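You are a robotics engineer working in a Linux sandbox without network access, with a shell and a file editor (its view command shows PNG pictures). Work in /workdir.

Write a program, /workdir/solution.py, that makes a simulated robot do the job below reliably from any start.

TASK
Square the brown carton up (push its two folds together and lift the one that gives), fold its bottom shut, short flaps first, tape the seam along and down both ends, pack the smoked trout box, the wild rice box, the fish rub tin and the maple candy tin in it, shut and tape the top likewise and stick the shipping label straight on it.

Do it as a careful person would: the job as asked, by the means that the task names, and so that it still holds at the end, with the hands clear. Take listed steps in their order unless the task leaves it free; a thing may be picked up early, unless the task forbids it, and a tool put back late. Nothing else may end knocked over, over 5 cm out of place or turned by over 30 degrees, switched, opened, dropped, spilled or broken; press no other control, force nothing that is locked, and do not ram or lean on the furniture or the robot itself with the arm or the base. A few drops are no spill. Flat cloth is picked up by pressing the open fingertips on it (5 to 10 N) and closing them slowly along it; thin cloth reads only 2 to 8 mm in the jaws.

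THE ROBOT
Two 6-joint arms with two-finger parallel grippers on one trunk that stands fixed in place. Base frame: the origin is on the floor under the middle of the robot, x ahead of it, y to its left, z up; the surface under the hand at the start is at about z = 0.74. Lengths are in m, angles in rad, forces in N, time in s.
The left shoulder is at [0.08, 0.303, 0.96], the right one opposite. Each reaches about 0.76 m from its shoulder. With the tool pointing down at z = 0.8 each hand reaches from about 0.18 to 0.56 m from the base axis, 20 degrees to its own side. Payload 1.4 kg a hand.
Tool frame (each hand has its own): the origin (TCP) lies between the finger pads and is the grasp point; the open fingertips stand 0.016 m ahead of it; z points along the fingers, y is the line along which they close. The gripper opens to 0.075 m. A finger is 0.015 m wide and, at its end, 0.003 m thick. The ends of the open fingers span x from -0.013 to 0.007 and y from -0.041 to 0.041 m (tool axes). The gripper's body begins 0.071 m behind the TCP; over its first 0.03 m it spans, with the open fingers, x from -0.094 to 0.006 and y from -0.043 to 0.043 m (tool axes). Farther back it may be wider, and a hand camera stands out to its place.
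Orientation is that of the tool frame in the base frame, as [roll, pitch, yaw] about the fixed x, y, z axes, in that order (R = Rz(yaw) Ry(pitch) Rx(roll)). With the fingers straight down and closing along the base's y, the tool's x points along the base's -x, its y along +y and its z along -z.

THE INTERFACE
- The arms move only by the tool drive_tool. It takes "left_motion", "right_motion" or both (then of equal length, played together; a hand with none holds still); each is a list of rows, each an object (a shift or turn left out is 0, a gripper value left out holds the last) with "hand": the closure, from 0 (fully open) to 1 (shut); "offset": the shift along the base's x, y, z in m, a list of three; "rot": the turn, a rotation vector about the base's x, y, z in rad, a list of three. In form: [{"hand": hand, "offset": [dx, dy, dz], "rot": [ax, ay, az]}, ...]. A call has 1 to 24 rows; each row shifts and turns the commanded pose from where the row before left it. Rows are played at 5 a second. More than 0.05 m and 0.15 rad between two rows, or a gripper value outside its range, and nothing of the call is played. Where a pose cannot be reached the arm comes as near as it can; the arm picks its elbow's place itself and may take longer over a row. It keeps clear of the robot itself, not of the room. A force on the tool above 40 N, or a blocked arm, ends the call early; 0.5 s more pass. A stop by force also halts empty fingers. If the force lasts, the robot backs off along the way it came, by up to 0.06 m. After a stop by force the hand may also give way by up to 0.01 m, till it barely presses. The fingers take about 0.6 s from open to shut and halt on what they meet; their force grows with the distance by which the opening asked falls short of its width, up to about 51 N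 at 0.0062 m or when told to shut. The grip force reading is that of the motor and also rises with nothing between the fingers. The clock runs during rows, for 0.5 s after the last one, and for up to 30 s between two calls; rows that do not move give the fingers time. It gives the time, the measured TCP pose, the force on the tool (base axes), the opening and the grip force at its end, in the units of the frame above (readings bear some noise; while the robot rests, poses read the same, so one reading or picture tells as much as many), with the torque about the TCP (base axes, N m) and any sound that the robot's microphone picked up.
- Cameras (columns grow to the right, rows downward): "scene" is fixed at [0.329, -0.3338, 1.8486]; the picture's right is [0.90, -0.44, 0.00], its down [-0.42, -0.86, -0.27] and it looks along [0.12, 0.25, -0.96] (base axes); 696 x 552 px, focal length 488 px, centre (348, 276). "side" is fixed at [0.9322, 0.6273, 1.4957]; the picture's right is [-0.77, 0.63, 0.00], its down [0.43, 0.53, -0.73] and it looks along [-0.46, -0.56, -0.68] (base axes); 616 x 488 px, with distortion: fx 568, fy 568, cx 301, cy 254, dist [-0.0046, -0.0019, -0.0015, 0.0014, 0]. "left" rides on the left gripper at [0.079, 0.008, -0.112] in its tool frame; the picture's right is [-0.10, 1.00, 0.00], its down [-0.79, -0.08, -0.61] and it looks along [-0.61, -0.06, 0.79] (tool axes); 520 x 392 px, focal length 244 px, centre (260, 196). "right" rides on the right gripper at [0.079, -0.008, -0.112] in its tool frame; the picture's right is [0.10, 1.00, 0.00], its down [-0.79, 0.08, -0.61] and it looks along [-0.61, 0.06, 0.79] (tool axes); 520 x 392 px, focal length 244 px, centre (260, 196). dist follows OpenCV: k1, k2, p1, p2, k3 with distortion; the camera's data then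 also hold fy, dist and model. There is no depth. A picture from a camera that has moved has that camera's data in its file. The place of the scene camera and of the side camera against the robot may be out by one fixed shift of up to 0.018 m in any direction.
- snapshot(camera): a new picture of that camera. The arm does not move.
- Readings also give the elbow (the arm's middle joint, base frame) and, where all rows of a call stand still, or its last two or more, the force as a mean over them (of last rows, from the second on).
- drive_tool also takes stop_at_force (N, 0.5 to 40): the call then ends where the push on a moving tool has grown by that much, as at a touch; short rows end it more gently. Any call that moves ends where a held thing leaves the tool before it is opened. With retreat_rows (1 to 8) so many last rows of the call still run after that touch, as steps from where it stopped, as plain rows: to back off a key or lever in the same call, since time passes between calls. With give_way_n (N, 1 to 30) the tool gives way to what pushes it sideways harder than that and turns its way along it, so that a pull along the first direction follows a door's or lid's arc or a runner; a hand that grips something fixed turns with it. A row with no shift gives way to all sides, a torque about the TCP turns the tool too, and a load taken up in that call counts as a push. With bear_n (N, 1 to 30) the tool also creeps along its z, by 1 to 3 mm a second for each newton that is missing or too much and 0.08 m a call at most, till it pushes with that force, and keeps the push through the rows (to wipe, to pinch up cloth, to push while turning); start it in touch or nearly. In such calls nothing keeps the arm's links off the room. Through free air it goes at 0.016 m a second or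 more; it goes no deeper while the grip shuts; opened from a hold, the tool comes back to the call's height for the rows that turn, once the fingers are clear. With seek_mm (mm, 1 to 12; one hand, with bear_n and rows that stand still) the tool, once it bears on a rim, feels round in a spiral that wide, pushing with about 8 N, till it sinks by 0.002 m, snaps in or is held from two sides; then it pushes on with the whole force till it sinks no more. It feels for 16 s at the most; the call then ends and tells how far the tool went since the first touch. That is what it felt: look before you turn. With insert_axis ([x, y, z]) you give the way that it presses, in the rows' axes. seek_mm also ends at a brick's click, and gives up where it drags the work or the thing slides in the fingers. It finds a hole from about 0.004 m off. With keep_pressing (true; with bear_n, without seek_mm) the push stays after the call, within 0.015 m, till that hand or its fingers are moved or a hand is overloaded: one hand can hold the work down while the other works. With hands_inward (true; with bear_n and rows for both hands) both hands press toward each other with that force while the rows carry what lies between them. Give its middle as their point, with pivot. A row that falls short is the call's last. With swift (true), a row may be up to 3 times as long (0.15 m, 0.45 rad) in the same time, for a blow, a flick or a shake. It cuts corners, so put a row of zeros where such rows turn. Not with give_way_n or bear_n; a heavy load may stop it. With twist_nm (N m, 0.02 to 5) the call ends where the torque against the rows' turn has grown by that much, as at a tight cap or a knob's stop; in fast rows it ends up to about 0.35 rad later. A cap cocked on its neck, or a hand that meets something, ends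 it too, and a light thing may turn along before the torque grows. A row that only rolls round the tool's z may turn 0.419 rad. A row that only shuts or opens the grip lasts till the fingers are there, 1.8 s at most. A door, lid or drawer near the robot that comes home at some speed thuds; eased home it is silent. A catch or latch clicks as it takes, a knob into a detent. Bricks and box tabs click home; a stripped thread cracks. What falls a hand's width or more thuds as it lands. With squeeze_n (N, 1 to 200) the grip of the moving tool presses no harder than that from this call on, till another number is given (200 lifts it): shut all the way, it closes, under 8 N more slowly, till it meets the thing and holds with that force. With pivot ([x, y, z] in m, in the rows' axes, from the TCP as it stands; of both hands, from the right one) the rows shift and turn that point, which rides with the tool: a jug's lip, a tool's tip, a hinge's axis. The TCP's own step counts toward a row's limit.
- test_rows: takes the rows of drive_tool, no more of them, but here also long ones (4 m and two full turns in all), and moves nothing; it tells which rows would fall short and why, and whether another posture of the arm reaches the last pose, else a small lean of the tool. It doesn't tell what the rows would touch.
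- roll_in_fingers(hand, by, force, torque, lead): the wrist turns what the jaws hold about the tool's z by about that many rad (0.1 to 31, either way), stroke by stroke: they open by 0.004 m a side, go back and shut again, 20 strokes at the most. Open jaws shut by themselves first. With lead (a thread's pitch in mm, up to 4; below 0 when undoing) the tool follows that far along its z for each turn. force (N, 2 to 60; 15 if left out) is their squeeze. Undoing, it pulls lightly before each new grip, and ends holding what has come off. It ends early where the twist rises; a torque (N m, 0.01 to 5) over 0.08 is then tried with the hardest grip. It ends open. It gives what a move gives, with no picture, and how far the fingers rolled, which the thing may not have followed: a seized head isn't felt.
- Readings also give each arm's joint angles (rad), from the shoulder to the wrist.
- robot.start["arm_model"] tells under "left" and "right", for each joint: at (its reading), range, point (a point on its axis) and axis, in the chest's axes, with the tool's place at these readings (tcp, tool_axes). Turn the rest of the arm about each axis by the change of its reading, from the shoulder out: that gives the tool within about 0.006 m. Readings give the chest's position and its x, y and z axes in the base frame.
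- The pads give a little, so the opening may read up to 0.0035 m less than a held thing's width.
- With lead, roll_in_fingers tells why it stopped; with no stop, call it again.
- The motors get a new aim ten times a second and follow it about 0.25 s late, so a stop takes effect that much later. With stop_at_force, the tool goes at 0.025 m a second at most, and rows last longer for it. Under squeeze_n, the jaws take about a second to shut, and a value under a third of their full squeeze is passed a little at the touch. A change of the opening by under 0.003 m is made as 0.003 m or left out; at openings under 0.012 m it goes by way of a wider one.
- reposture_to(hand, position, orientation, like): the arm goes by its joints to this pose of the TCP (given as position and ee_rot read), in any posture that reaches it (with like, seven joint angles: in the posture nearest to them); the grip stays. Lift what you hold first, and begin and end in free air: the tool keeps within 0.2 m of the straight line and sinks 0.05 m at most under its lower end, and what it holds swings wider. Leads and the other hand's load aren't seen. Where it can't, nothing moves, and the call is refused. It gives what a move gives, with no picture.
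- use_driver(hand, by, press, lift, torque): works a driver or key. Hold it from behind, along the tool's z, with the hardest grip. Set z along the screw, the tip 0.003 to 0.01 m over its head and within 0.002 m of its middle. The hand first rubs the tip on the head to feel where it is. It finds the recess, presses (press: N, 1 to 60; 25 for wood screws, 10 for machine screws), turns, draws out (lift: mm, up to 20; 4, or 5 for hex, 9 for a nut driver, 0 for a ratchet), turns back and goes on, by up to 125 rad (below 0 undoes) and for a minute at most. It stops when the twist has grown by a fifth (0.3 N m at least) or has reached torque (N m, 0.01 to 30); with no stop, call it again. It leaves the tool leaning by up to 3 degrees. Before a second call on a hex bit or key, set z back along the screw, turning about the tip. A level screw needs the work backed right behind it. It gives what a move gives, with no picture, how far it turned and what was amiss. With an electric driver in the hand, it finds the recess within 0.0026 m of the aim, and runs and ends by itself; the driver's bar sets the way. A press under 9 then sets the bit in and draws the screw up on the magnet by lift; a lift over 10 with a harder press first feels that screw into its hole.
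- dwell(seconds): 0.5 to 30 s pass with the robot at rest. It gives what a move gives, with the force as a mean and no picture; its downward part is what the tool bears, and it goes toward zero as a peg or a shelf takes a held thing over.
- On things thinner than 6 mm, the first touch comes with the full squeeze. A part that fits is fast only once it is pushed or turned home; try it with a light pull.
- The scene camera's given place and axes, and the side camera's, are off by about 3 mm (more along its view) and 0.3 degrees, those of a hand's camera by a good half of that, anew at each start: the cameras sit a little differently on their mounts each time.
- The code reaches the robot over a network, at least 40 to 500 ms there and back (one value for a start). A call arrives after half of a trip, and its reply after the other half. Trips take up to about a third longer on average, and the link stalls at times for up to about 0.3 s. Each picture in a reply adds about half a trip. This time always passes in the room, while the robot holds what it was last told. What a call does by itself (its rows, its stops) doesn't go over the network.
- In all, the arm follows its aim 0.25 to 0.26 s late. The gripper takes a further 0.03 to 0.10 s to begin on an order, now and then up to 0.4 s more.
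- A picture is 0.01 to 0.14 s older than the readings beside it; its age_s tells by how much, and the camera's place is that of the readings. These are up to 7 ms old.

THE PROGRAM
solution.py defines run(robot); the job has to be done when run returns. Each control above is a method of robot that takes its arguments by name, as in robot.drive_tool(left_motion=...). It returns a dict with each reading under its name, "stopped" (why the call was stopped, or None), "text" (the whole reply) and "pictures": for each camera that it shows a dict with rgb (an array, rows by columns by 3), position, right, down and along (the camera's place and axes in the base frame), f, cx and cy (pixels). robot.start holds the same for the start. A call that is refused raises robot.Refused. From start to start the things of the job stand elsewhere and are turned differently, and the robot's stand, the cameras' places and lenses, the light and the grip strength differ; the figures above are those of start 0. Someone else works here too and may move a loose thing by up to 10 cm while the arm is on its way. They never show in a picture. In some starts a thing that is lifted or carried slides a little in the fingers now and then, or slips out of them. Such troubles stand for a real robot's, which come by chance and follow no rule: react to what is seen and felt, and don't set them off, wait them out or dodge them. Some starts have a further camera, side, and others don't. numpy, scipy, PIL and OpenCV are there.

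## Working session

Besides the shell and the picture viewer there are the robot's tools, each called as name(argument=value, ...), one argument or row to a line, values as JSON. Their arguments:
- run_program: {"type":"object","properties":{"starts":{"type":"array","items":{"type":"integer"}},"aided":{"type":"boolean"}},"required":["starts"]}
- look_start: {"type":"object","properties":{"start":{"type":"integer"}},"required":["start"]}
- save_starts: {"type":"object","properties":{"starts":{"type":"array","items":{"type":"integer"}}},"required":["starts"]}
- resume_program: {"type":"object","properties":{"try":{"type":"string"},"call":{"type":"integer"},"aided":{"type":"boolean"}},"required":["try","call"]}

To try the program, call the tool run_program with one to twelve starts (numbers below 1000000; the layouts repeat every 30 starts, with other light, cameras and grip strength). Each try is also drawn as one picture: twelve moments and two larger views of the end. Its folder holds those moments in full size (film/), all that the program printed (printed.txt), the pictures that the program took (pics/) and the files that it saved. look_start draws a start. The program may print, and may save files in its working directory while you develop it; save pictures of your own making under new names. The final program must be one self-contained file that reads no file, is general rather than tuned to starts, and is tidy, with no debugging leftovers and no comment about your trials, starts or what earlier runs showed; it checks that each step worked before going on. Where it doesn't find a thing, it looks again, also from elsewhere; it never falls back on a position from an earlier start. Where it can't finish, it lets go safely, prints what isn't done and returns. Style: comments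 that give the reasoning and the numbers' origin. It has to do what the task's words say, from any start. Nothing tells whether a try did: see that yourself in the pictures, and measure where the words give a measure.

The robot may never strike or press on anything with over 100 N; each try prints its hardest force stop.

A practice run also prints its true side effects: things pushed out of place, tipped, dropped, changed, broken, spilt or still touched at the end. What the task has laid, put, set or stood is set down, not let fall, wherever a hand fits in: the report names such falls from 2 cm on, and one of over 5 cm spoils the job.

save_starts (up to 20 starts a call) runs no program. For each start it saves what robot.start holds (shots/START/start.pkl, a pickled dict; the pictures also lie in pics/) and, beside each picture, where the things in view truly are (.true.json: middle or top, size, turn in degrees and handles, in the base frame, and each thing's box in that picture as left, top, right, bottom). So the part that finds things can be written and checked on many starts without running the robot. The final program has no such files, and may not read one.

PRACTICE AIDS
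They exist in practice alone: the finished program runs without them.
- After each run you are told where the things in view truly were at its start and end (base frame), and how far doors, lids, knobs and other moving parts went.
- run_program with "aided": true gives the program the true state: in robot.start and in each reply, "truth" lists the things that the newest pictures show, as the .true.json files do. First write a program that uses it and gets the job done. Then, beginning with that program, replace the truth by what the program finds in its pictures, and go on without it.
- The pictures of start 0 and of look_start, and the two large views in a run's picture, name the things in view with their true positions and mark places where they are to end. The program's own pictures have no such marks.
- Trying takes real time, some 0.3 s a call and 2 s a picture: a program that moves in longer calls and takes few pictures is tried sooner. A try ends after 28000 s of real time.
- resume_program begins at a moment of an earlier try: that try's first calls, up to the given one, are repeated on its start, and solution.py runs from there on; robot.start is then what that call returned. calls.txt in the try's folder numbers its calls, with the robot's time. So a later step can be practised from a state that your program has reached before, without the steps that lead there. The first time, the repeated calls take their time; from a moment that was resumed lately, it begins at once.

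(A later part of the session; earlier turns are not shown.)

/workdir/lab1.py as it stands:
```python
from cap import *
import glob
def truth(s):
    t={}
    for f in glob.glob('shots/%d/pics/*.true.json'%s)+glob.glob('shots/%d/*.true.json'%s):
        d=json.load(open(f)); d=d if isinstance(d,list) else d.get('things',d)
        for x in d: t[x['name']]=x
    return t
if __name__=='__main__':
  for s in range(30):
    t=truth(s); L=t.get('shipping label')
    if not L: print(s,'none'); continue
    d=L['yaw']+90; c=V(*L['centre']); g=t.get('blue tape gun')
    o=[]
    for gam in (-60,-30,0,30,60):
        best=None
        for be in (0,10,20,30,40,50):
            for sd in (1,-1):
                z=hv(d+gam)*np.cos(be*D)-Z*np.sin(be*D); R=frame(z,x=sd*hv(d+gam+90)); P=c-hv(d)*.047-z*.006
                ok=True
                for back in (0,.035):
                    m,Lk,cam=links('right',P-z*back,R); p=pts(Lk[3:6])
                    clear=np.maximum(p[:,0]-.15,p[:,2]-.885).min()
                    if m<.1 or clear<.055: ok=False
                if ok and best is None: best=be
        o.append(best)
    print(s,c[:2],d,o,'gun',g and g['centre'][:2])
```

```bash
cd /workdir && cat parts/60_clear.py parts/70_erect.py
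```

```text
# ---------------------------------------------------------------- making room

def survey(rig):
    """Calibrate, and find the things of the job and the free parts of the table."""
    views = calibrate(rig)
    view = rig.look()
    flat = find(rig, "carton", spot_flat, "left", [FLAT_AT.p], view)
    gun = find(rig, "tape gun", spot_gun, "right", view=view)
    goods = {good: find(rig, good.name, lambda v: spot_good(v, good), "left", view=view) for good in GOODS}
    return Bench(views, flat, gun, goods)


def take_gun(rig, bench, taping, goal=None):
    """Grip the gun and lift it. With a goal, in a way that can also lay it there."""
    arm = rig.right
    for _ in range(4):
        rig.park("right")
        bench.gun = find(rig, "tape gun", spot_gun, "right", [bench.gun.p])
        pitch = max(range(12, 41, 4), key=lambda pitch: min(
            0.15, *(margin("right", *gun_hold(at, taping, pitch)) for at in (bench.gun, goal or bench.gun))))
        p, R = gun_hold(bench.gun, taping, pitch)
        rig.travel(right=arm.swing(arm.raised(p + Z * 0.17, R, closure(0.055))) + [arm.raised(p + Z * 0.07, R)])
        rig.settle("right")
        if still_there(rig.look("right"), GUN_SHAPE, bench.gun):
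            rig.move(right=Way(p, R), step=0.015)
            rig.settle("right")
            rig.move(right=Way(grip=1))
            if has_gun(rig):
                arm.carry(at_height(bench.gun.p, GUN_AXIS) + turn(Z, bench.gun.heading) @ GUN_MASS, GUN_WEIGHT)
                arm.origin = (p, R)
                rig.move(right=[arm.raised(p + Z * 0.04, R), arm.raised(p + Z * 0.14, R)], step=0.02)
                if has_gun(rig):
                    return pitch
            let_go(rig, "right", 0.055)
        rig.move(right=arm.rise(0.95))
    raise Failed("the tape gun could not be taken")


def has_gun(rig):
    return 0.017 < rig.right.opening < 0.028  # its handle is 0.024 wide, and the pads give


def let_go(rig, hand, opening):
    """Take the weight off the arm first, or it would spring up as the fingers open."""
    arm = rig.arms[hand]
    arm.load, arm.contact, arm.origin = (ZERO, 0.0), FINGERTIPS, None
    rig.move(**{hand: Way(push=ZERO)})
    rig.move(**{hand: Way(grip=closure(opening))})


def set_down(rig, hand, p, R, opening, over=0.14):
    """Bring what the hand holds over the pose p, R, lower it there, let go and withdraw."""
    arm = rig.arms[hand]
    rig.move(**{hand: [arm.raised(p + Z * over, R), arm.raised(p + Z * 0.03, R)]})
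    rig.settle(hand)
    rig.move(**{hand: Way(p - Z * 0.002, R)}, step=0.012)
    let_go(rig, hand, opening)
    rig.move(**{hand: [arm.raised(p + Z * 0.05, R), arm.raised(p + Z * 0.17, R)]})


def move_gun(rig, bench, goal):
    for _ in range(3):
        pitch = take_gun(rig, bench, False, goal)
        set_down(rig, "right", *gun_hold(goal, False, pitch), 0.055)
        rig.park("right")
        bench.gun = find(rig, "tape gun", spot_gun, "right", [goal.p])
        if norm(bench.gun.p - goal.p) < 0.02 and abs(wrap(bench.gun.heading - goal.heading)) < 8:
            return
    raise Failed("the tape gun could not be laid in its place")


def lay_gun_ready(rig, bench):
    bench.stand = bench.gun_stand()
    move_gun(rig, bench, bench.stand)


def look_at_goods(rig, bench):
    rig.park("left")
    view = rig.look()
    for good, last in bench.goods.items():
        bench.goods[good] = find(rig, good.name, lambda v: spot_good(v, good), "left", [last.p], view)


def take_good(rig, bench, good, hold):
    """Grip the good where it was last seen and lift it; say whether that worked."""
    arm, place = rig.left, bench.goods[good]
    p, R = tool_on(good, place, hold)
    over = p - R[:, 2] * 0.05 + Z * 0.03
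    rig.travel(left=arm.swing(arm.raised(at_height(over, 0.95), R, 0)) + [arm.raised(over, R)])
    rig.settle("left")
    if still_there(rig.look("left"), shape_of(good), place):
        rig.move(left=[arm.raised(p - R[:, 2] * 0.02 + Z * 0.015, R), Way(p, R)], step=0.015)
        rig.settle("left")
        rig.move(left=Way(grip=1))
        if has_good(rig, good):
            arm.carry(place.p, 1.0)  # each weighs about 4 oz
            arm.origin = (p, R)
            rig.move(left=[arm.raised(over, R), arm.raised(at_height(over, 0.88), R)], step=0.02)
            if has_good(rig, good):
                return True
        let_go(rig, "left", 0.075)
    rig.move(left=arm.rise(0.95))
    return False


def has_good(rig, good):
    return -0.006 < rig.left.opening - good.width < 0.003


def set_goods_aside(rig, bench, keep_out):
    """Move each good that is in the way, or that cannot be packed from where it lies."""
    for _ in range(14):
        look_at_goods(rig, bench)
        awkward = [good for good, place in bench.goods.items()
                   if room(keep_out, place.p, place.heading, discs_of(good)) < -0.005
                   or not best_hold(bench, good, place, True)]
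        if not awkward:
            return
        # The nearest first: a steep hand reaching past them would touch them with its camera.
        awkward.sort(key=lambda good: norm(bench.goods[good].p - shoulder("left")))
        holds = [(good, best_hold(bench, good, bench.goods[good], False)) for good in awkward]
        good, hold = next((pair for pair in holds if pair[1]), holds[0])
        if not hold:
            raise Failed(f"the {good.name} is out of reach")
        goal = spot_for(bench, good, hold, keep_out)
        if take_good(rig, bench, good, hold):
            set_down(rig, "left", *tool_on(good, goal, hold._replace(yaw=0)), 0.075, over=0.1)
            bench.goods[good] = goal
    raise Failed("the goods could not be set aside")


def clear_table(rig, bench):
    set_goods_aside(rig, bench, np.minimum(gaps_to(footprint(bench.flat_sweep())) - 0.01, GRID[..., 1] - GOODS_FROM_Y))


def at_edges(middle, heading, half, up=0.0, push=0.0):
    """Both hands' shut fingertips on the table at opposite edges, leaning in at their ends."""
    ways = {}
    for hand, side in SIDE.items():
        out = ahead(heading + 90) * side
        p = middle + out * half + Z * up
        R = turn(Z, heading) @ down(10 * side, 8, -25 * side)
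        R = leaned(hand, tip_at(p, R), R, 0.2)
        ways[hand] = Way(tip_at(p, R, 0.002), R, 1, -out * push - Z * (1 if up == 0 else 0))
    return ways


def together(*steps):
    return {hand: [ways[hand] for ways in steps] for hand in SIDE}


def slide_flat(rig, start, end, hands):
    """Clamp the flat carton between the fingertips, too lightly to open it, and slide it."""
    half, change = half_between_hands(start, hands) + 0.003, wrap(end.heading - start.heading)
    above = at_edges(start.p, hands, half + 0.015, 0.15)
    rig.travel(**{hand: rig.arms[hand].swing(above[hand]) for hand in SIDE})
    rig.move(**at_edges(start.p, hands, half + 0.015, 0.02))
    rig.settle(*SIDE)
    if still_there(rig.look(), FLAT_SHAPE, start):
        rig.move(**together(at_edges(start.p, hands, half + 0.015), at_edges(start.p, hands, half, push=4)), step=0.01)
        rig.move(**together(*(at_edges(start.p + (end.p - start.p) * f, hands + change * f, half, push=4)
                              for f in np.linspace(0, 1, 7)[1:])), step=0.012, swivel=0.06)
        rig.move(**together(at_edges(end.p, hands + change, half), at_edges(end.p, hands + change, half + 0.012, 0.01)), step=0.01)
    rig.travel(**{hand: arm.rise(0.92) for hand, arm in rig.arms.items()})


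def place_flat(rig, bench):
    for _ in range(7):
        rig.park(*SIDE)
        bench.flat = find(rig, "carton", spot_flat, "left", [bench.flat.p])
        if norm(bench.flat.p - FLAT_AT.p) < 0.02 and abs(bench.flat.heading) < 5:
            return
        slide_flat(rig, *bench.flat_moves()[0])
    raise Failed("the flat carton could not be slid into place")


# ---------------------------------------------------------------- squaring up

class Box:
    """Points across a carton (away from the robot), along it (to the left) and above a height."""

    def __init__(self, place, height):
        self.origin, self.heading = at_height(place.p, height), place.heading
        self.across, self.along = ahead(place.heading), ahead(place.heading + 90)

    def at(self, across=0.0, along=0.0, up=0.0):
        return self.origin + self.across * across + self.along * along + Z * up


def open_folds(rig, flat, opening):
    """Push the folds together and swing the right one up and over; say whether the carton opened.

    Flat, the walls are at dead centre, and only a push at the height of the right fold's crease
    has leverage. So that hand has one fingertip on the table and the other, a little open, at the
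    crease. The short wall under that fold turns about the end of the long wall that stays down.
    """
    box, H = Box(flat, TABLE), turn(Z, flat.heading)
    left_R, right_R, bear = H @ down(10, 8, -32), H @ down(-10, 8, 25), -2 * Z
    crease = (opening + 0.006) * math.sin(math.radians(25))

    def stop(back=0.0, up=0.0, push=0.0):
        return Way(tip_at(box.at(0, FLAT_HALF[1] + 0.003 + back, up), left_R, 0.002), left_R, 1,
                   ZERO if up else bear - box.along * push)

    def lifter(angle, radius, push=0.0, lift=0.0, up=0.0):
        p = box.at(0, HALF_W - HALF_L, crease + up) - turn(box.across, -angle) @ box.along * radius
        return Way(tip_at(p, right_R, 0.002, opening / 2 + 0.003), right_R, closure(opening), box.along * push + Z * lift)

    rig.travel(left=rig.left.swing(stop(0.014, 0.14)), right=rig.right.swing(lifter(0, 0.175, up=0.14)))
    rig.move(left=stop(0.014, 0.02), right=lifter(0, 0.175, up=0.02))
    rig.settle(*SIDE)
    opened = False
    if still_there(rig.look(), FLAT_SHAPE, flat):
        rig.move(left=[stop(0.014), stop(), stop(push=6)],
                 right=[lifter(0, 0.175, 0, -2), lifter(0, 0.161, 0, -2), lifter(0, 0.161, 6, -2)], step=0.008)
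        for angle, push in ((6, 8), (7, 13), (7, 20), (15, 9), (35, 7), (50, 6)):
            rig.move(left=stop(push=push), right=lifter(angle, 0.161 if angle < 40 else 0.158, push, 0.6 + 0.06 * push), step=0.01)
        # Tilted as one plate it would hold the hands apart; slipped off, they would close in.
        span = rig.left.lag() - rig.right.lag()
        opened = abs(span @ box.along) < 0.018
        if not opened:
            rig.move(left=[stop(push=3), stop()], right=[lifter(10, 0.165, 2), lifter(0, 0.175, up=0.005)], step=0.015)
    if opened:
        for angle, radius, push in ((60, 0.155, 5), (80, 0.15, 3.5), (100, 0.148, 3)):
            rig.move(left=stop(push=push), right=lifter(angle, radius, push, 0.5), step=0.012)
        rig.move(right=lifter(106, 0.15, 3, -3), step=0.01)
    rig.move(left=[stop(0.012), stop(0.05, 0.06), stop(0.14, 0.18)])
    if opened:
        # A crease keeps 0.6 of the angle it is held at, so go on to the walls' limit of 135.
        rig.move(right=[lifter(angle, 0.155, 2.5, -4) for angle in (120, 133)], step=0.012, hold=8)
        rig.move(right=[lifter(120, 0.158, 1.5, -2), lifter(105, 0.16, 1, -1), lifter(90, 0.16), lifter(75, 0.162),
                        lifter(60, 0.2), lifter(60, 0.24)], step=0.015)
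    rig.move(right=rig.right.rise(0.97))
    return opened


def see_lying(rig, guess):
    place, (slant,), match = fit_carton(rig.look(), lying_tube, guess, (80,), (12,))
    if match < 0.7 or slant < 60:
        raise Failed("the carton did not stay open")
    return place, slant


def square_up(rig, bench):
    for opening in (0.015, 0.010, 0.020, 0.015, 0.012):
        place_flat(rig, bench)
        if open_folds(rig, bench.flat, opening):
            bench.carton = Place(bench.flat.p + ahead(bench.flat.heading + 90) * HALF_W, bench.flat.heading)
            return
    raise Failed("the carton did not open")


def stand_up(rig, bench):
    """Pinch the upper flap at the near end and lift that end, while the far end slides in under it."""
    arm = rig.right

    def hand(foot, heading, tilt, bend, back=0.0):
        """foot is the middle of the lower far edge; the flap is bent up from the table by bend."""
        H = turn(Z, heading)
        hinge = turn(Y, tilt) @ vec(-WALL - FLAP, -0.03, 2 * HALF_W + 0.002)
        R = H @ turn(Y, bend) @ frame(ahead(45), ahead(-45) * -1)
        return Way(foot + H @ (hinge - turn(Y, bend) @ X * 0.055) - R[:, 2] * back, R)

    for _ in range(3):
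        rig.park(*SIDE)
        tube, slant = see_lying(rig, bench.carton)
        start = tube.p + ahead(tube.heading) * FLAT_HALF[0]
        ready = hand(start, tube.heading, 0, 28, 0.06)
        rig.travel(right=arm.swing(Way(ready.p + vec(0, -0.03, 0.09), ready.R, 0)) + [ready])
        rig.settle("right")
        if still_there(rig.look(), lying_tube(slant), tube):
            rig.move(right=hand(start, tube.heading, 0, 28), step=0.015)
            rig.move(right=Way(grip=1))
            if has_card(arm):
                break
            rig.move(right=[Way(grip=0), ready])
        rig.move(right=arm.rise(1.02))
    else:
        raise Failed("the carton's flap could not be pinched")
    end = STAND_AT.p - X * HALF_W + Y * 0.015
    # Share of the foot's way, tilt, bend and lift. The lift at 68 lets the foot come all the way.
    for f, tilt, bend, up in ((0.1, 12, 40, 0), (0.25, 25, 52, 0), (0.45, 40, 66, 0), (0.7, 55, 78, 0.002),
                              (1, 68, 85, 0.008), (1, 68, 85, 0), (1, 76, 85, -0.001), (1, 84, 86, -0.001), (1, 90, 87, -0.001)):
        rig.move(right=hand(start + (end - start) * f + Z * up, tube.heading * (1 - f), tilt, bend), step=0.02, swivel=0.08)
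    rig.move(right=Way(grip=0.5))
    rig.move(right=hand(end, 0, 90, 87, 0.08))
    rig.travel(right=Way(arm.p + vec(0, -0.08, 0.03)))
    bench.carton = STAND_AT


def has_card(arm):
    return 0.0012 < arm.opening < 0.007
```

```bash
cd /workdir && cat parts/75_flaps.py parts/80_tape.py
```

```text
# ---------------------------------------------------------------- folding the flaps

# Heights of the long flaps' hinges: bottom up on its top flaps, and upright on its taped bottom.
RIM_UPSIDE_DOWN = TABLE + FLAP + WALL + 0.0005
RIM_UPRIGHT = TABLE + WALL + 0.0015
CARD = 0.003


class Flap:
    """A flap and the hand that works it. Angles count from upright, inwards."""

    def __init__(self, box, name, hand, pitch, shift=0.0):
        self.box, self.short = box, name in SIDE
        self.inward = ahead(box.heading + {"left": -90, "right": 90, "near": 0, "far": 180}[name])
        self.axis = np.cross(Z, self.inward)
        if self.short:  # these hinge one thickness lower, to lie under the long ones
            self.hinge, self.R = box.at(up=-CARD) - self.inward * HALF_L, down(box.heading, pitch)
        else:
            self.hinge = box.at(along=shift) - self.inward * HALF_W
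            self.R = down(box.heading - 90 * SIDE[hand], pitch)

    def pinch(self, grip, up=0.0, angle=0.0):
        Q = turn(self.axis, angle)
        return Way(self.hinge + Q @ Z * 0.063 + Z * up, Q @ self.R, grip, ZERO)

    def push(self, angle, lean, radius, force=0.0, up=0.0, opening=0.055):
        """The outer finger's pad on the flap. The other finger must be far enough off to let it turn."""
        Q, R = turn(self.axis, angle), turn(self.axis, -lean) @ self.R
        normal = Q @ self.inward
        p = tip_at(self.hinge + Q @ Z * radius - normal * CARD + Z * up, R, y=-np.sign(R[:, 1] @ self.inward) * opening / 2)
        if not self.short:
            normal = turn(self.axis, min(angle + 5, 90)) @ self.inward
        return Way(p, R, closure(opening), normal * force)

    def astride(self, up, opening, outside, press=0.0):
        """Astride the wall, the outer pad that far outside the hinge."""
        R = down(self.box.heading, 10)
        p = self.hinge + self.inward * (opening / 2 - outside) + Z * up - self.box.across * 0.018
        return Way(tip_at(p, R), R, closure(opening), -Z * press)


def see_open(rig, guess, rim):
    """The standing carton with its four flaps up."""
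    place, _, match = fit_carton(rig.look(), lambda *e: standing(rim, e[:4], e[4]), guess, (0,) * 5, (8, 8, 8, 8, 6))
    if match < 0.6:
        raise Failed("the carton does not stand open")
    return place


def carry_by_flaps(rig, bench, rim, goal):
    """Pinch both short flaps and draw the carton to the goal. That squares its walls, too."""
    def pinches(place, grip, up=0.0):
        box = Box(place, rim)
        return {"left": Flap(box, "left", "left", 30).pinch(grip, up), "right": Flap(box, "right", "right", 20).pinch(grip, up)}

    for _ in range(3):
        rig.park(*SIDE)
        place = see_open(rig, bench.carton, rim)
        above = pinches(place, 0.2, 0.09)
        rig.travel(**{hand: arm.swing(arm.raised(*above[hand][:3])) for hand, arm in rig.arms.items()})
        rig.move(**pinches(place, 0.2, 0.045))
        rig.settle(*SIDE)
        if still_there(rig.look(), standing(rim, (0,) * 4), place):
            rig.move(**pinches(place, 0.2), step=0.02)
            rig.move(**pinches(place, 1))
            if all(map(has_card, rig.arms.values())):
                rig.move(**pinches(goal, 1, 0.003), step=0.015, swivel=0.05)
                rig.move(**pinches(goal, 1))
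                rig.settle(*SIDE)
                bench.carton = goal
                return
            rig.move(**pinches(place, 0.2))
        rig.move(**{hand: arm.rise(rim + 0.15) for hand, arm in rig.arms.items()})
    raise Failed("the short flaps could not be pinched")


# Angle, the hand's lean, the pad's distance from the hinge, and the force that the crease needs.
SHORT_FOLD = ((0, 5, 0.062, 0), (15, 10, 0.062, 1.5), (30, 14, 0.062, 2.5), (45, 18, 0.062, 3), (60, 20, 0.062, 3),
              (75, 20, 0.062, 3), (90, 20, 0.06, 3), (105, 18, 0.058, 3.5), (120, 12, 0.056, 4))


def fold_short_flaps(rig, box):
    """From the pinch of both. Ends with the left hand holding its flap down, astride the near one.

    A long flap jams on a short one that stands up at all, and a flap springs back to 0.6 of the
    angle it was held at. There is one hand to hold a short flap down, so the other flap is folded
    to 155 degrees, by squeezing it against its wall, and then stays under the rim.
    """
    left, right = Flap(box, "left", "left", 30), Flap(box, "right", "right", 20)

    def back_off(flap, up):
        return [flap.push(100, 15, 0.056), flap.push(80, 15, 0.056), flap.push(70, 10, 0.058, up=up)]

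    rig.move(left=left.pinch(1, angle=-6), right=right.push(*SHORT_FOLD[0]))
    rig.move(right=[right.push(*row) for row in SHORT_FOLD], step=0.012, hold=8)
    rig.move(right=back_off(right, 0.03) + [right.astride(0.045, 0.075, 0.014)], step=0.02)
    rig.settle("right")
    rig.move(right=right.astride(-0.0415, 0.075, 0.014, 3), step=0.015)
    rig.move(right=[right.astride(-0.0415, opening, outside, 2) for opening, outside
                    in ((0.06, 0.011), (0.045, 0.008), (0.033, 0.005), (0.0235, 0.003))], step=0.005)

    R = down(box.heading - 90, 55)

    def hold(up, outside, press=0.0, back=0.0):
        p = box.at(-HALF_W - 0.004 - outside + 0.035 / 2, 0.068 + back, up)
        return Way(tip_at(p, R, 0.002), R, closure(0.035), -Z * press)

    rig.move(left=left.push(*SHORT_FOLD[0]))
    rig.move(left=[left.push(*row) for row in (*SHORT_FOLD, (130, 8, 0.056, 4.5))], step=0.012, hold=15)
    rig.move(left=back_off(left, 0.07) + [hold(0.1, 0.012, back=0.06)], step=0.025)
    rig.settle("left")
    rig.move(left=[hold(0.045, 0.012), hold(0.02, 0.008), hold(-0.006, 0.004, 4), hold(-0.006, 0, 4)], step=0.012)
    rig.move(right=[right.astride(*row) for row in ((-0.04, 0.045, 0.008), (-0.035, 0.07, 0.014), (0.1, 0.07, 0.014))], step=0.02)


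def fold_long_flaps(rig, box):
    """Push each down while the other hand keeps the carton from sliding; then hold the seam shut.

    Their creases take about 0.5 N m. Each push aims a little towards the other hand's hold, so
    that the pair of forces does not turn the carton.
    """
    far, near = Flap(box, "far", "right", 50), Flap(box, "near", "left", 45, 0.04)
    rig.move(right=far.push(-12, -30, 0.058, up=0.05), step=0.04)
    rig.settle("right")
    rig.move(right=far.push(-8, -30, 0.058))
    for angle, lean, force in ((8, -28, 4), (15, -26, 7), (35, -20, 8), (60, -9, 8), (90, 0, 10)):
        way = far.push(angle, lean, 0.065, force, opening=0.05)
        push = way.push - box.along * 0.3 * (way.push @ box.across)
        rig.move(left=Way(push=-4 * Z - 0.8 * at_height(push, 0)), right=way._replace(push=push), step=0.012)
    rig.move(right=Way(), hold=10)
    rig.move(right=[far.push(70, 0, 0.065, 4, opening=0.05), far.push(50, 0, 0.065, opening=0.05),
                    far.push(50, -5, 0.06, up=0.025, opening=0.05)], step=0.015)

    hook_R = turn(box.along, -22) @ down(box.heading + 90, 45)

    def hook(across, up, push=ZERO):
        return Way(tip_at(box.at(across, -0.02, up), hook_R), hook_R, 1, push)

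    rig.move(right=[hook(0.07, 0.06), hook(0.115, 0.01), hook(0.115, -0.015), hook(0.1, -0.015)], step=0.02)
    rig.move(left=near.push(-6, 5, 0.062, opening=0.06), step=0.015)
    for angle, lean, force in ((8, 8, 4), (15, 10, 7), (25, 14, 9), (40, 22, 10), (55, 25, 10), (70, 25, 10), (88, 25, 10)):
        way = near.push(angle, lean, 0.062, force, opening=0.06)
        level_part = way.push @ box.across
        aside, counter = -box.along * 0.3 * level_part, 0.85 * level_part + 0.5
        rig.move(left=way._replace(push=way.push + aside),
                 right=hook(0.1, -0.015, -counter * (box.across + 0.7 * Z) - 0.3 * aside), step=0.012)
    rig.move(left=Way(), hold=10)

    # Both flaps now rest at 54 degrees, 0.03 m apart: a fingertip goes on each.
    R = down(box.heading - 90, 40)

    def press(up, force=0.0):
        return Way(tip_at(box.at(0, 0.065, up), R, 0.002), R, closure(0.055), -Z * force)

    rig.move(left=[near.push(70, 25, 0.062, 4, opening=0.06), near.push(50, 20, 0.062, opening=0.06),
                   near.push(50, 20, 0.062, up=0.03, opening=0.06), press(0.075)],
             right=[hook(0.1, -0.015), hook(0.1, -0.015), hook(0.115, 0), hook(0.09, 0.06)], step=0.015)
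    rig.travel(right=Way(vec(0.4, -0.33, 1.02), down(0, 15)))
    rig.settle("left")
    rig.move(left=[press(0.04), press(0.025, 8), press(0.012, 14), press(CARD, 18)], step=0.01, hold=3)
    if rig.left.lag()[2] > 0.012:
        raise Failed("the long flaps did not lie flat")


def fold_shut(rig, bench, rim):
    carry_by_flaps(rig, bench, rim, SHUT_AT)
    box = Box(bench.carton, rim)
    fold_short_flaps(rig, box)
    fold_long_flaps(rig, box)


# ---------------------------------------------------------------- taping

ROLLER_RADIUS = 0.012
END_WALL = HALF_L + CARD + ROLLER_RADIUS  # the roller's axis, when it is on an end wall
LEFT_WAITS = Way(vec(0.44, 0.42, 1.1), down(-10, 45), 1, ZERO)  # over the goods, clear of the gun


def see_shut(rig, guess, top):
    place, _, match = fit_carton(rig.look(), lambda: shut(top), guess)
    if match < 0.3:
        raise Failed("the shut carton is not to be seen")
    return place


def gun_at(box, along, up, slope, forward_push=0.0, up_push=0.0):
    """The roller's axis over the seam; the handle leads it, rising from the level by slope."""
    to_roller = -turn(box.across, slope) @ box.along
    gun = frame(-box.across, to_roller)
    return Way(box.at(0, along, up) + gun @ (vec(TAPING_GRIP, 0, 0.002) - ROLLER), gun @ down(180), None,
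               box.along * forward_push + Z * up_push)


def fingertip(box, across, along, up, press=0.0):
    """The left hand's shut fingers on the top, leaning well away from the right hand."""
    R = down(-10, 28, -22)
    return Way(tip_at(box.at(across, along, up), R), R, 1, -Z * press)


def fingertip_way_in(box):
    return [LEFT_WAITS, Way(box.at(0, 0.22, 0.21), down(-10, 45, -10)), Way(box.at(0, 0.04, 0.15), down(-10, 42, -18))]


def lay_tape(rig, box):
    """Up the right end, along the seam and down the left end. Tape sticks under 4 N and more."""
    def roll(*pose):
        rig.move(right=gun_at(box, *pose), step=0.012, swivel=0.07)

    # The left hand's press on the seam keeps the carton from sliding under the first pushes.
    roll(-END_WALL - 0.022, -0.062, 93)
    rig.settle("right")
    roll(-END_WALL, -0.062, 93)
    for up in (-0.062, -0.035, -0.012):
        roll(-END_WALL, up, 93, 7.5, 1)
    # Pressed, the roller would not climb the edge; lifted over it, it draws the tape tight there.
    roll(-END_WALL, 0, 86, 1, 1)
    roll(-0.118, 0.02, 80)
    roll(-0.095, 0.018, 75)
    for along in (-0.095, -0.07, -0.04):
        roll(along, ROLLER_RADIUS, 75, 0.5, -9)
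    # That much tape holds the flaps. The handle sinks as it goes: upright, the blade would cut.
    p = rig.left.p
    rig.move(left=[Way(push=ZERO), Way(p + box.along * 0.02 + Z * 0.015), Way(p + box.along * 0.14 + Z * 0.05), LEFT_WAITS])
    roll(0.028, ROLLER_RADIUS, 58, 0.5, -8)
    roll(0.092, ROLLER_RADIUS, 35, 0.5, -6.5)
    roll(0.112, 0.016, 25, 0.5)
    roll(END_WALL + 0.012, 0.011, 3)
    roll(END_WALL + 0.012, -0.03, 3)
    rig.move(left=fingertip_way_in(box) + [fingertip(box, 0, 0.01, 0.03)], step=0.035)
    rig.settle("left")
    rig.move(left=[fingertip(box, 0, 0.01, 0), fingertip(box, 0, 0.01, 0, 12)], step=0.012)
    roll(END_WALL, -0.03, 3)
    roll(END_WALL, -0.03, 3, -6.5)
    roll(END_WALL, -0.064, 3, -6.5, -1)
    roll(END_WALL + 0.003, -0.064, 3)
    rig.move(left=[fingertip(box, 0, 0.01, 0)] + fingertip_way_in(box)[::-1], step=0.035)
    # Drawn straight off the wall, the tape runs over the blade and parts within 0.1 m.
    rig.heard = ""
    for along, slope in ((0.008, 30), (0.023, 55), (0.063, 55), (0.113, 55)):
        roll(END_WALL + along, -0.062, slope)
    if "snap" not in rig.heard:
        raise Failed("the tape was not cut")


def tape_seam(rig, bench, rim):
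    """With the left hand on the seam."""
    rig.park("right")
    bench.carton = see_shut(rig, bench.carton, rim + CARD)
    box, level_box = Box(bench.carton, rim + CARD), Box(bench.carton, 0.9)
    beside = gun_at(level_box, -0.33, 0, 60)
    take_gun(rig, bench, True)
    rig.right.contact = down(180).T @ (ROLLER - X * TAPING_GRIP)
    rig.move(right=[beside, gun_at(level_box, -0.18, -0.04, 93)], swivel=0.1)
    lay_tape(rig, box)
    rig.move(right=[gun_at(level_box, 0.2, 0, 60), gun_at(level_box, 0.1, 0.045, 70), gun_at(level_box, 0, 0.05, 75),
                    gun_at(level_box, -0.22, 0.04, 75), beside], step=0.035, swivel=0.1)
    set_down(rig, "right", *gun_hold(bench.stand, True), 0.055, over=0.16)
    bench.gun = bench.stand


def shut_bottom(rig, bench):
    fold_shut(rig, bench, RIM_UPSIDE_DOWN)


def tape_bottom(rig, bench):
    tape_seam(rig, bench, RIM_UPSIDE_DOWN)


def shut_top(rig, bench):
    fold_shut(rig, bench, RIM_UPRIGHT)


def tape_top(rig, bench):
    tape_seam(rig, bench, RIM_UPRIGHT)
```

```bash
cd /workdir && cat parts/85_pack.py parts/88_label.py parts/90_run.py; cat dry.py
```

```text
# ---------------------------------------------------------------- turning over and packing

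def turn_over(rig, bench):
    """Clamp the end walls between the hands, lift, and roll the left wrist by half a turn.

    The left hand's two fingertips drive the carton; the right's shut tips are its other bearing.
    """
    def clamp(place, height, roll, push=0.0, gap=0.0):
        box = Box(place, height)
        axis = turn(box.across, 3) @ box.along
        left_R = turn(axis, roll) @ frame(-axis, -Z)
        right_R = level(place.heading + 82, 22, 80)
        half = HALF_L + CARD + gap
        return {"left": Way(tip_at(box.origin + axis * half, left_R), left_R, closure(0.045), -axis * push),
                "right": Way(tip_at(box.origin - axis * half, right_R, 0.002), right_R, 1, axis * push)}

    # The lower fingertip is just on the wall. Lifted to `high`, the flaps swing clear of the table.
    held, high = RIM_UPSIDE_DOWN - WALL + 0.034, 0.905
    for _ in range(3):
        rig.park(*SIDE)
        start = see_shut(rig, bench.carton, RIM_UPSIDE_DOWN + CARD)
        above = clamp(start, held + 0.1, -90, gap=0.04)
        rig.travel(**{hand: arm.swing(arm.raised(*above[hand][:3])) for hand, arm in rig.arms.items()})
        rig.move(**clamp(start, held, -90, gap=0.025))
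        rig.settle(*SIDE)
        if still_there(rig.look(), shut(RIM_UPSIDE_DOWN), start):
            break
        rig.move(**{hand: arm.rise(0.98) for hand, arm in rig.arms.items()})
    else:
        raise Failed("the carton does not stay put")
    rig.move(**together(clamp(start, held, -90), clamp(start, held, -90, 8)), step=0.01)
    rig.move(**clamp(start, high, -90, 8), step=0.015)
    for f in (0.25, 0.5, 0.75, 1):
        place = Place(start.p + (TURNED_AT.p - start.p) * f, start.heading + (TURNED_AT.heading - start.heading) * f)
        rig.move(**clamp(place, high, -90 + 180 * f, 8), swivel=0.1)
    low = TABLE + RIM_UPSIDE_DOWN + CARD - held
    rig.move(**clamp(TURNED_AT, low + 0.015, 90, 8), step=0.015)
    rig.move(**clamp(TURNED_AT, low - 0.008, 90, 8), step=0.008)
    rig.move(**together(clamp(TURNED_AT, low - 0.004, 90), clamp(TURNED_AT, low, 90, gap=0.03)), step=0.012)
    rig.move(**{hand: arm.rise(1.0) for hand, arm in rig.arms.items()})
    bench.carton = TURNED_AT


# Across, along, the TCP's height, the tool's yaw against the carton, and its roll. The right short
# flap will be folded deep inside, so that end stays empty. The boxes lie across the middle, rice on
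# trout, and the tins stand at the left end, where the hand leans away from the long walls.
PLACES_INSIDE = {TROUT: (-0.042, 0, 0.804, 0, 0), RICE: (-0.04, 0, 0.816, 0, 0),
                 FISH_RUB: (-0.035, 0.066, 0.802, -90, -10), MAPLE: (0.035, 0.066, 0.802, -90, 10)}


def put_inside(rig, box, good):
    arm = rig.left
    across, along, height, yaw, roll = PLACES_INSIDE[good]
    p, R = at_height(box.at(across, along), height), down(box.heading + yaw, 0, roll)
    # Carried level, as it was taken, so that its far end clears the flaps.
    over = arm.raised(at_height(p, 0.98), down(box.heading + yaw, PACKING_HOLDS[good][0], roll))
    rig.move(left=[arm.rise(0.98), over], step=0.04, swivel=0.14)
    rig.settle("left")
    if not has_good(rig, good):
        let_go(rig, "left", 0.075)
        return False
    rig.move(left=[arm.raised(at_height(p, 0.92), R), arm.raised(at_height(p, 0.87), R)], step=0.02)
    rig.settle("left")
    rig.move(left=[Way(p + Z * 0.02, R), Way(p, R)], step=0.012)
    let_go(rig, "left", good.width + 0.013)
    rig.move(left=[arm.raised(at_height(p, 0.88), R), over])
    return True


def pack(rig, bench):
    carry_by_flaps(rig, bench, RIM_UPRIGHT, PACK_AT)
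    rig.move(left=Way(grip=0.5), right=Way(grip=0.5))
    rig.move(**{hand: arm.rise(1.0) for hand, arm in rig.arms.items()})
    rig.park(*SIDE)
    for good in GOODS:
        for _ in range(4):
            set_goods_aside(rig, bench, GRID[..., 1] - GOODS_FROM_Y + 0.05)
            bench.carton = see_open(rig, bench.carton, RIM_UPRIGHT)
            hold = best_hold(bench, good, bench.goods[good], True)
            if take_good(rig, bench, good, hold) and put_inside(rig, Box(bench.carton, RIM_UPRIGHT), good):
                del bench.goods[good]
                break
        else:
            raise Failed(f"the {good.name} could not be packed")


# ---------------------------------------------------------------- the label

def label_tool(p, heading, dip):
    """Fingertips at p, one over the other, pointing along the heading; the camera is to their left."""
    R = frame(turn(ahead(heading + 90), dip) @ ahead(heading), ahead(heading + 90))
    return Way(tip_at(p, R), R)


def take_label(rig):
    """Pinch the end that stands 24 mm out of the feeder, as flatly as the arm can, and draw it off."""
    arm = rig.right
    for _ in range(3):
        rig.park("right")
        label = find(rig, "shipping label", spot_label, "right")
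        along = ahead(label.heading)
        end = at_height(label.p, LABEL_HEIGHT) - along * 0.038
        dip = max(range(40, 71, 5), key=lambda dip: min(0.1, margin("right", *label_tool(end, label.heading, dip)[:2])))
        p, R = label_tool(end, label.heading, dip)[:2]
        ready = p - R[:, 2] * 0.06
        rig.travel(right=arm.swing(arm.raised(ready + Z * 0.08, R, closure(0.04))) + [arm.raised(ready, R)])
        rig.settle("right")
        seen = spot_label(rig.look("right"))
        if not seen or norm(seen.p - label.p) < 0.012:
            rig.move(right=Way(p, R), step=0.012)
            rig.settle("right")
            # Its glue side sticks to the lower finger, so the hand rises as that finger comes in.
            rig.move(right=[Way(p + Z * up, R, grip) for up, grip in ((0.004, 0.7), (0.008, 0.85), (0.012, 1))], hold=3)
            rig.move(right=[arm.raised(p - along * back + Z * up, R) for back, up in ((0.02, 0.025), (0.03, 0.06), (0.03, 0.14))], step=0.012)
            return
        rig.move(right=arm.rise(0.98))
    raise Failed("the shipping label could not be taken")


def stick_label(rig, bench):
    """On the near flap, along the seam, as the leaflet shows it."""
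    top = RIM_UPRIGHT + CARD
    rig.park(*SIDE)
    bench.carton = see_shut(rig, bench.carton, top)
    box, across = Box(bench.carton, top), -0.03

    def held(along, up, dip=25):
        return label_tool(box.at(across, along, up), box.heading + 90, dip)

    take_label(rig)
    rig.travel(right=rig.right.swing(held(-0.1, 0.13, 35)) + [held(-0.04, 0.09)])
    rig.settle("right")
    # Its free end lands first. The lower finger's rib keeps the held end 15 mm up.
    rig.move(right=[held(-0.035, 0.06), held(-0.04, 0.045), held(-0.045, 0.03), held(-0.048, 0.015)], step=0.008)
    rig.move(left=rig.left.swing(LEFT_WAITS) + fingertip_way_in(box) + [fingertip(box, across, 0.025, 0.03)], step=0.035)
    rig.settle("left")
    rig.move(left=[fingertip(box, across, 0.025, 0), fingertip(box, across, 0.025, 0, 8)], step=0.012)
    rig.move(right=Way(grip=closure(0.011)))
    rig.move(right=[held(-0.06, 0.014), held(-0.09, 0.016), held(-0.12, 0.03)], step=0.008)
    rig.travel(right=rig.right.rise(0.98))
    rig.park("right")
    for along in (0.0, -0.025, -0.048, 0.048):
        rig.move(left=[Way(push=ZERO), Way(rig.left.p + Z * 0.015), fingertip(box, across, along, 0.015),
                       fingertip(box, across, along, 0), fingertip(box, across, along, 0, 6)], step=0.015, hold=2)
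    rig.move(left=[Way(push=ZERO)] + fingertip_way_in(box)[::-1], step=0.035)


def put_gun_back(rig, bench):
    """The carton now stands near where the gun lay, so it is first pushed to the left."""
    top = RIM_UPRIGHT + CARD
    rig.park(*SIDE)
    box = Box(see_shut(rig, bench.carton, top), TABLE + 0.05)
    R = down(box.heading + 90, 30)
    way = max(solid[:, 1].max() for solid in put(GUN_PLAN, bench.gun_home)) + 0.05 + HALF_L - box.origin[1]

    def pusher(along, up=0.0):
        return Way(tip_at(box.at(0, -HALF_L - 0.012 + along, up), R), R, 0)

    if way > 0:
        rig.travel(right=rig.right.swing(pusher(-0.03, 0.16)) + [pusher(-0.03)])
        rig.move(right=pusher(way + 0.02), step=0.012)
        rig.move(right=[pusher(way - 0.02), rig.right.raised(*pusher(way - 0.04, 0.16)[:2])])
    move_gun(rig, bench, bench.gun_home)


# ---------------------------------------------------------------- the job

STEPS = (("lay the tape gun ready", lay_gun_ready), ("make room", clear_table),
         ("square the carton up", square_up), ("stand it bottom up", stand_up),
         ("fold its bottom shut", shut_bottom), ("tape its bottom", tape_bottom),
         ("turn it upright", turn_over), ("pack the goods", pack),
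         ("fold its top shut", shut_top), ("tape its top", tape_top),
         ("stick the label on", stick_label), ("put the tape gun back", put_gun_back))


def withdraw(rig):
    """Set down what a hand still carries where it was taken, and bring both hands clear."""
    for hand, arm in rig.arms.items():
        try:
            if arm.origin:
                rig.move(**{hand: arm.rise(1.05)})
                set_down(rig, hand, *arm.origin, 0.075)
            else:
                let_go(rig, hand, max(arm.opening, 0.03))
                rig.move(**{hand: arm.rise(1.05)})
            rig.park(hand)
        except Failed as trouble:
            print(f"The {hand} hand could not be brought clear: {trouble}.")


def run(robot):
    rig, done = Rig(robot), 0
    try:
        bench = survey(rig)
        for _, step in STEPS:
            step(rig, bench)
            done += 1
        rig.park(*SIDE)
        print("The carton is packed, taped and labelled.")
    except Failed as trouble:
        print(f"Stopped because {trouble}. Not done: {'; '.join(name for name, _ in STEPS[done:])}.")
        withdraw(rig)
# kinematic dry run of sol.py on the true layouts: ideal robot, scripted vision. Reports IK margins, arm gaps, low swings.
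import sys,inspect,collections,pickle
import sol, tp, cap
from sol import *
from scipy.spatial.transform import Rotation as Rot
worst=collections.defaultdict(lambda:[9,9,None,None]); calls=[0]; T=[0]
def where():
    f=sys._getframe(2); o=[]
    while f and len(o)<2:
        if f.f_code.co_filename.endswith('sol.py') and f.f_code.co_name not in('move','play','travel','park','roll','<dictcomp>'): o.append('%s:%d'%(f.f_code.co_name,f.f_lineno))
        f=f.f_back
    return '<'.join(o)
def one(s):
    st=pickle.load(open('shots/%d/start.pkl'%s,'rb'))
    class Rb: start=st
    rig=Rig(Rb); b,L=tp.bench(s); low=[9]
    aim=Arm.aim
    def aim2(self,p,R,push):
        w=worst[where()]; m=margin(self.hand,p,R)
        if m<w[0]: w[0]=m; q=inverse(self.hand,p,R)[0]; w[2]=(s,self.hand[0],int(np.argmin(np.minimum(q-LOWEST,HIGHEST-q)))+1)
        out=aim(self,p,R,push); self.read_q=self.q-self.sag(self.q); self.read_pose=(p,R)
        g=cap.gap(*[cap.pts(cap.links(h,a.p,a.R)[1]) for h,a in rig.arms.items()])[0]
        if g<w[1]: w[1]=g; w[3]=s
        return out
    Arm.aim=aim2
    def play(rows): T[0]+=len(rows)*.2+.8*(1+len(rows)//24); rig.heard='snap'
    rig.play=play; rig.look=lambda *a:1; rig.settle=lambda *a:None
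    sol.still_there=lambda *a:True; sol.has_gun=sol.has_good=sol.has_card=lambda *a:True
    sol.spot_gun=lambda v:b.gun; sol.spot_good=lambda v,g:b.goods[g]; sol.spot_flat=lambda v:b.flat; sol.spot_label=lambda v:L
    sol.see_lying=lambda r,g:(g,80); sol.see_open=sol.see_shut=lambda r,g,z:g
    def sf(rig,a,e,h): slide(rig,a,e,h); b.flat=e
    sol.slide_flat=sf
    def mg(rig,b,goal): set_down(rig,'right',*gun_hold(goal,False,take_gun(rig,b,False,goal)),.05); b.gun=goal
    sol.move_gun=mg
    try:
        rig.park(*SIDE)
        for n,f in STEPS[:STOP]: f(rig,b)
        rig.park(*SIDE)
    except Failed as e: print(s,e)
    Arm.aim=aim
slide=sol.slide_flat; STOP=int(sys.argv[1])
for s in (map(int,sys.argv[2:]) if sys.argv[2:] else range(30)): T[0]=0; one(s)
print('last: %.0f s'%T[0])
for k,w in worst.items():
    if w[0]<.02 or w[1]<.112: print(k,'ik %.2f'%w[0],w[2],'gap %.3f'%w[1],w[3])
```

```bash
cd /workdir && grep -n "pinchR" -A6 st.py | head -70; sed -n 1,60p lib.py
```

```text
34:def pinchR(h,e,a,flip):
35-    return rot(Z,h*D)@rot(Y,e*D)@frame(hv(a),y=flip*Z)
36-def standpath(o,h,goal,hg,a,flip,yo=-.03):
37-    """list of (P,R)"""
38-    def at(E,hh,rho,e,back=0):
39:        H=rot(Z,hh*D); R=pinchR(hh,e,a,flip)
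40-        return (E+H@(rot(Y,rho*D)@V(-.181,yo,.162)+rot(Y,e*D)@V(-.055,0,0))-back*R[:,2],R)
41-    E0=o+hv(h)*.131; E1=goal-hv(hg)*.08-yo*hv(hg+90)*.5
42-    pre=[at(E0,h,0,28,.06),at(E0,h,0,28)]
43-    path=[at(E0+(E1-E0)*f+Z*z,h+(hg-h)*f,rho,e) for f,rho,e,z in ((.1,12,40,0),(.25,25,52,0),(.45,40,66,0),(.7,55,78,.002),(1,68,85,.008),(1,68,85,0),(1,76,85,-.001),(1,84,86,-.001),(1,90,87,-.001))]
44-    post=[at(E1,hg,90,87,.06)]
45-    return pre,path,post
import numpy as np, cv2, json, os, pickle
from scipy.spatial.transform import Rotation as Rot
np.set_printoptions(precision=4,suppress=True,linewidth=160)
D=np.pi/180
def log(*a):
    with open('log.txt','a') as f: print(*a,file=f)
X,Y,Z=np.eye(3)
def V(*a): return np.array(a,float)
def unit(v): v=np.asarray(v,float); return v/np.linalg.norm(v)
def rot(axis,a): return Rot.from_rotvec(np.asarray(axis,float)*a).as_matrix()
def rvec(R): return Rot.from_matrix(R).as_rotvec()
def frame(z,x=None,y=None):
    z=unit(z)
    if x is not None:
        x=np.asarray(x,float); x=unit(x-z*(x@z)); y=np.cross(z,x)
    else:
        y=np.asarray(y,float); y=unit(y-z*(y@z)); x=np.cross(y,z)
    return np.stack([x,y,z],1)
DOWN=frame(-Z,x=-X)
def down(yaw=0,pitch=0,roll=0):
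    """yaw about z; pitch>0 fingers lean forward (away along the yawed x); roll>0 fingers lean to the left"""
    return rot(Z,yaw*D)@rot(X,roll*D)@rot(Y,-pitch*D)@DOWN
R0=V([0,0,1],[0,1,0],[-1,0,0])
SIDE={'left':1,'right':-1}
LO=V(-2.5,-1.536,-1.536,-1.536,-1.536,-2.059); HI=V(2.5,2.059,1.483,1.536,1.536,2.059)
def canon(h,q):
    s=SIDE[h]; return V(-s*q[0],q[1],q[3]-np.pi/2,q[4],s*(q[5]-np.pi/2),-s*q[6])
def uncanon(h,a):
    s=SIDE[h]; return [-s*a[0],a[1],0.0,a[2]+np.pi/2,a[3],s*a[4]+np.pi/2,-s*a[5]]
def fk(h,a,full=False):
    R=rot(Z,a[0]); S=V(.06,.3*SIDE[h],.96)+R@V(.02,0,0)
    R=R@rot(Y,a[1]); E=S+R@V(0,0,.264)
    R=R@rot(Y,a[2]); F=E+R@V(.245,0,.06)
    R=R@rot(Y,a[3]); W=F+R@V(.074,0,0)
    R=R@rot(Z,a[4])@rot(X,a[5])@R0
    P=W+R@V(.044,0,.1663)
    return (P,R,S,E,F,W) if full else (P,R)
def wrap(a): return (a+np.pi)%(2*np.pi)-np.pi
def ik(h,P,R):
    """returns canonical joints, margin (rad; <0 = out of range)"""
    W=P-R@V(.044,0,.1663)-V(.06,.3*SIDE[h],.96)
    a1=np.arctan2(W[1],W[0]); M=rot(Z,-a1)@R@R0.T
    a5=np.arcsin(np.clip(M[1,0],-1,1)); p=np.arctan2(-M[2,0],M[0,0]); a6=np.arctan2(-M[1,2],M[1,1])
    r=np.hypot(W[0],W[1])-.02-.074*np.cos(p); z=W[2]+.074*np.sin(p)
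    l1,l2=.264,np.hypot(.245,.06); d=np.hypot(r,z)
    c=(d*d-l1*l1-l2*l2)/(2*l1*l2); e=np.arccos(np.clip(c,-1,1))
    a2=np.arctan2(r,z)-np.arctan2(l2*np.sin(e),l1+l2*np.cos(e)); a3=e-np.arctan2(.245,.06)
    a=V(a1,a2,a3,wrap(p-a2-a3),a5,a6)
    m=min((a-LO).min(),(HI-a).min(),e-.25 if c<1 else -.25-(c-1))
    return a,m
def project(c,P):
    d=np.asarray(P,float)-c['position']
    z=d@c['along']; x=d@c['right']/z; y=d@c['down']/z
    if 'dist' in c:
        k1,k2,p1,p2,k3=c['dist']; r2=x*x+y*y; k=1+k1*r2+k2*r2*r2+k3*r2**3
        x,y=x*k+2*p1*x*y+p2*(r2+2*x*x), y*k+p1*(r2+2*y*y)+2*p2*x*y
    return np.stack([c['cx']+c['f']*x,c['cy']+c.get('fy',c['f'])*y],-1)
def ray(c,uv):
    uv=np.asarray(uv,float)
    return c['along']+((uv[...,0]-c['cx'])/c['f'])[...,None]*c['right']+((uv[...,1]-c['cy'])/c.get('fy',c['f']))[...,None]*c['down']
```

```bash
cd /workdir && ./py dry.py 12 0 8 21 2>&1 | tail -20; cat tv.py; cat crop.py; ls runs/080_start2 runs/080_start2/film | head -40
```

```text
last: 886 s
stand_up:1351 ik -0.08 (8, 'r', 6) gap 0.369 0
fold_short_flaps:1471<fold_shut:1529 ik -0.25 (0, 'l', 3) gap 0.137 21
fold_short_flaps:1474<fold_shut:1529 ik -0.00 (0, 'r', 4) gap 0.188 8
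turn_over:1661 ik 0.02 (0, 'l', 4) gap 0.345 8
turn_over:1668 ik 0.02 (0, 'l', 4) gap 0.295 8
stick_label:1768 ik -0.07 (0, 'r', 4) gap 0.618 21
stick_label:1776 ik 0.02 (0, 'r', 4) gap 0.128 21
import sol,pickle,glob,time,sys,os
from sol import *
from ba4 import truescene
from lab1 import truth
T0=pickle.load(open('truth0.pkl','rb'))
def tr(s):
    t={k['name']:k for k in (T0[s] if isinstance(T0[s],list) else T0[s].values())}; t.update(truth(s)); return t
def test(s,v):
    t0=time.time(); T=tr(s); o='%2d'%s
    def cmp(n,pl,p,h,per):
        if pl is None: return ' %s %-12s'%(n,'none')
        e=(pl.p-p)[:2]*1e3; return ' %s %4d%4d%4d'%(n,*e.round(),round(wrap(pl.heading-h,per)) if per else 0)
    for g in GOODS:
        t=T.get(g.name)
        o+=cmp(g.name[0],spot_good(v,g),vec(*t['centre']),t['yaw'],0 if is_tin(g) else 180) if t else ' '*15
    t=T.get('blue tape gun'); o+=cmp('G',spot_gun(v),vec(*t['handles'][0]),t['yaw'],360) if t else ' '*15
    t=T.get('shipping label'); o+=cmp('L',spot_label(v),vec(*t['centre']),t['yaw']+90,360) if t else ' '*15
    t=T.get('brown carton'); o+=cmp('C',spot_flat(v),vec(*t['centre'])-.08*ahead(t['yaw']+180),t['yaw']+90,360) if t else ''
    print(o,'%.1fs'%(time.time()-t0))
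if __name__=='__main__':
  for f in sorted(glob.glob('runs/080*/cal.pkl')):
    s=int(f.split('start')[1].split('/')[0]); v=View(pickle.load(open(f,'rb'))[0][1],None); v.corrected(truescene(s)[0],None); test(s,v)
  for s in range(30):
    v=View(pickle.load(open('shots/%d/start.pkl'%s,'rb'))['pictures']['scene'],None)
    try: v.corrected(truescene(s)[0],None)
    except Exception: pass
    test(s,v)
import sys,cv2,numpy as np,glob,os
# usage: crop.py run cols scale x0 y0 x1 y1 [pattern ...]
run=sys.argv[1]
run=sorted(glob.glob('/workdir/runs/*'))[-1] if run=='last' else glob.glob('/workdir/runs/%s*'%run)[0]
cols=int(sys.argv[2]); sc=float(sys.argv[3]); x0,y0,x1,y1=map(int,sys.argv[4:8]); pats=sys.argv[8:] or ['*']
fs=[]
for p in pats: fs+=[f for f in sorted(glob.glob(run+'/'+(p if '/' in p else 'pics/'+p)+'.png')) if not os.path.basename(f).startswith('000')]
ims=[]
for f in fs:
    im=cv2.resize(cv2.imread(f)[y0:y1,x0:x1],None,fx=sc,fy=sc,interpolation=cv2.INTER_CUBIC if sc>1 else cv2.INTER_AREA); cv2.putText(im,os.path.basename(f)[:-4],(3,14),0,.5,(0,255,255),1); ims.append(im)
H=max(i.shape[0] for i in ims);W=max(i.shape[1] for i in ims)
o=np.zeros((H*((len(ims)+cols-1)//cols),W*cols,3),np.uint8)
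for k,i in enumerate(ims): o[k//cols*H:k//cols*H+i.shape[0],k%cols*W:k%cols*W+i.shape[1]]=i
cv2.imwrite('/workdir/v/m.png',o); print(run,len(ims),o.shape)
runs/080_start2:
cal.pkl
calls.txt
film
film.png
log.txt
pics
printed.txt
solution.py
state_001.pkl
state_002.pkl
state_003.pkl
state_004.pkl
state_005.pkl
state_006.pkl
state_007.pkl
state_008.pkl
state_009.pkl
state_010.pkl
state_011.pkl
state_012.pkl
state_013.pkl
state_014.pkl
state_015.pkl
state_016.pkl
state_017.pkl
state_018.pkl
state_019.pkl
state_020.pkl
state_021.pkl
state_022.pkl
state_023.pkl
state_024.pkl
state_025.pkl
state_026.pkl
state_027.pkl
state_028.pkl
state_029.pkl
state_030.pkl
state_031.pkl
```

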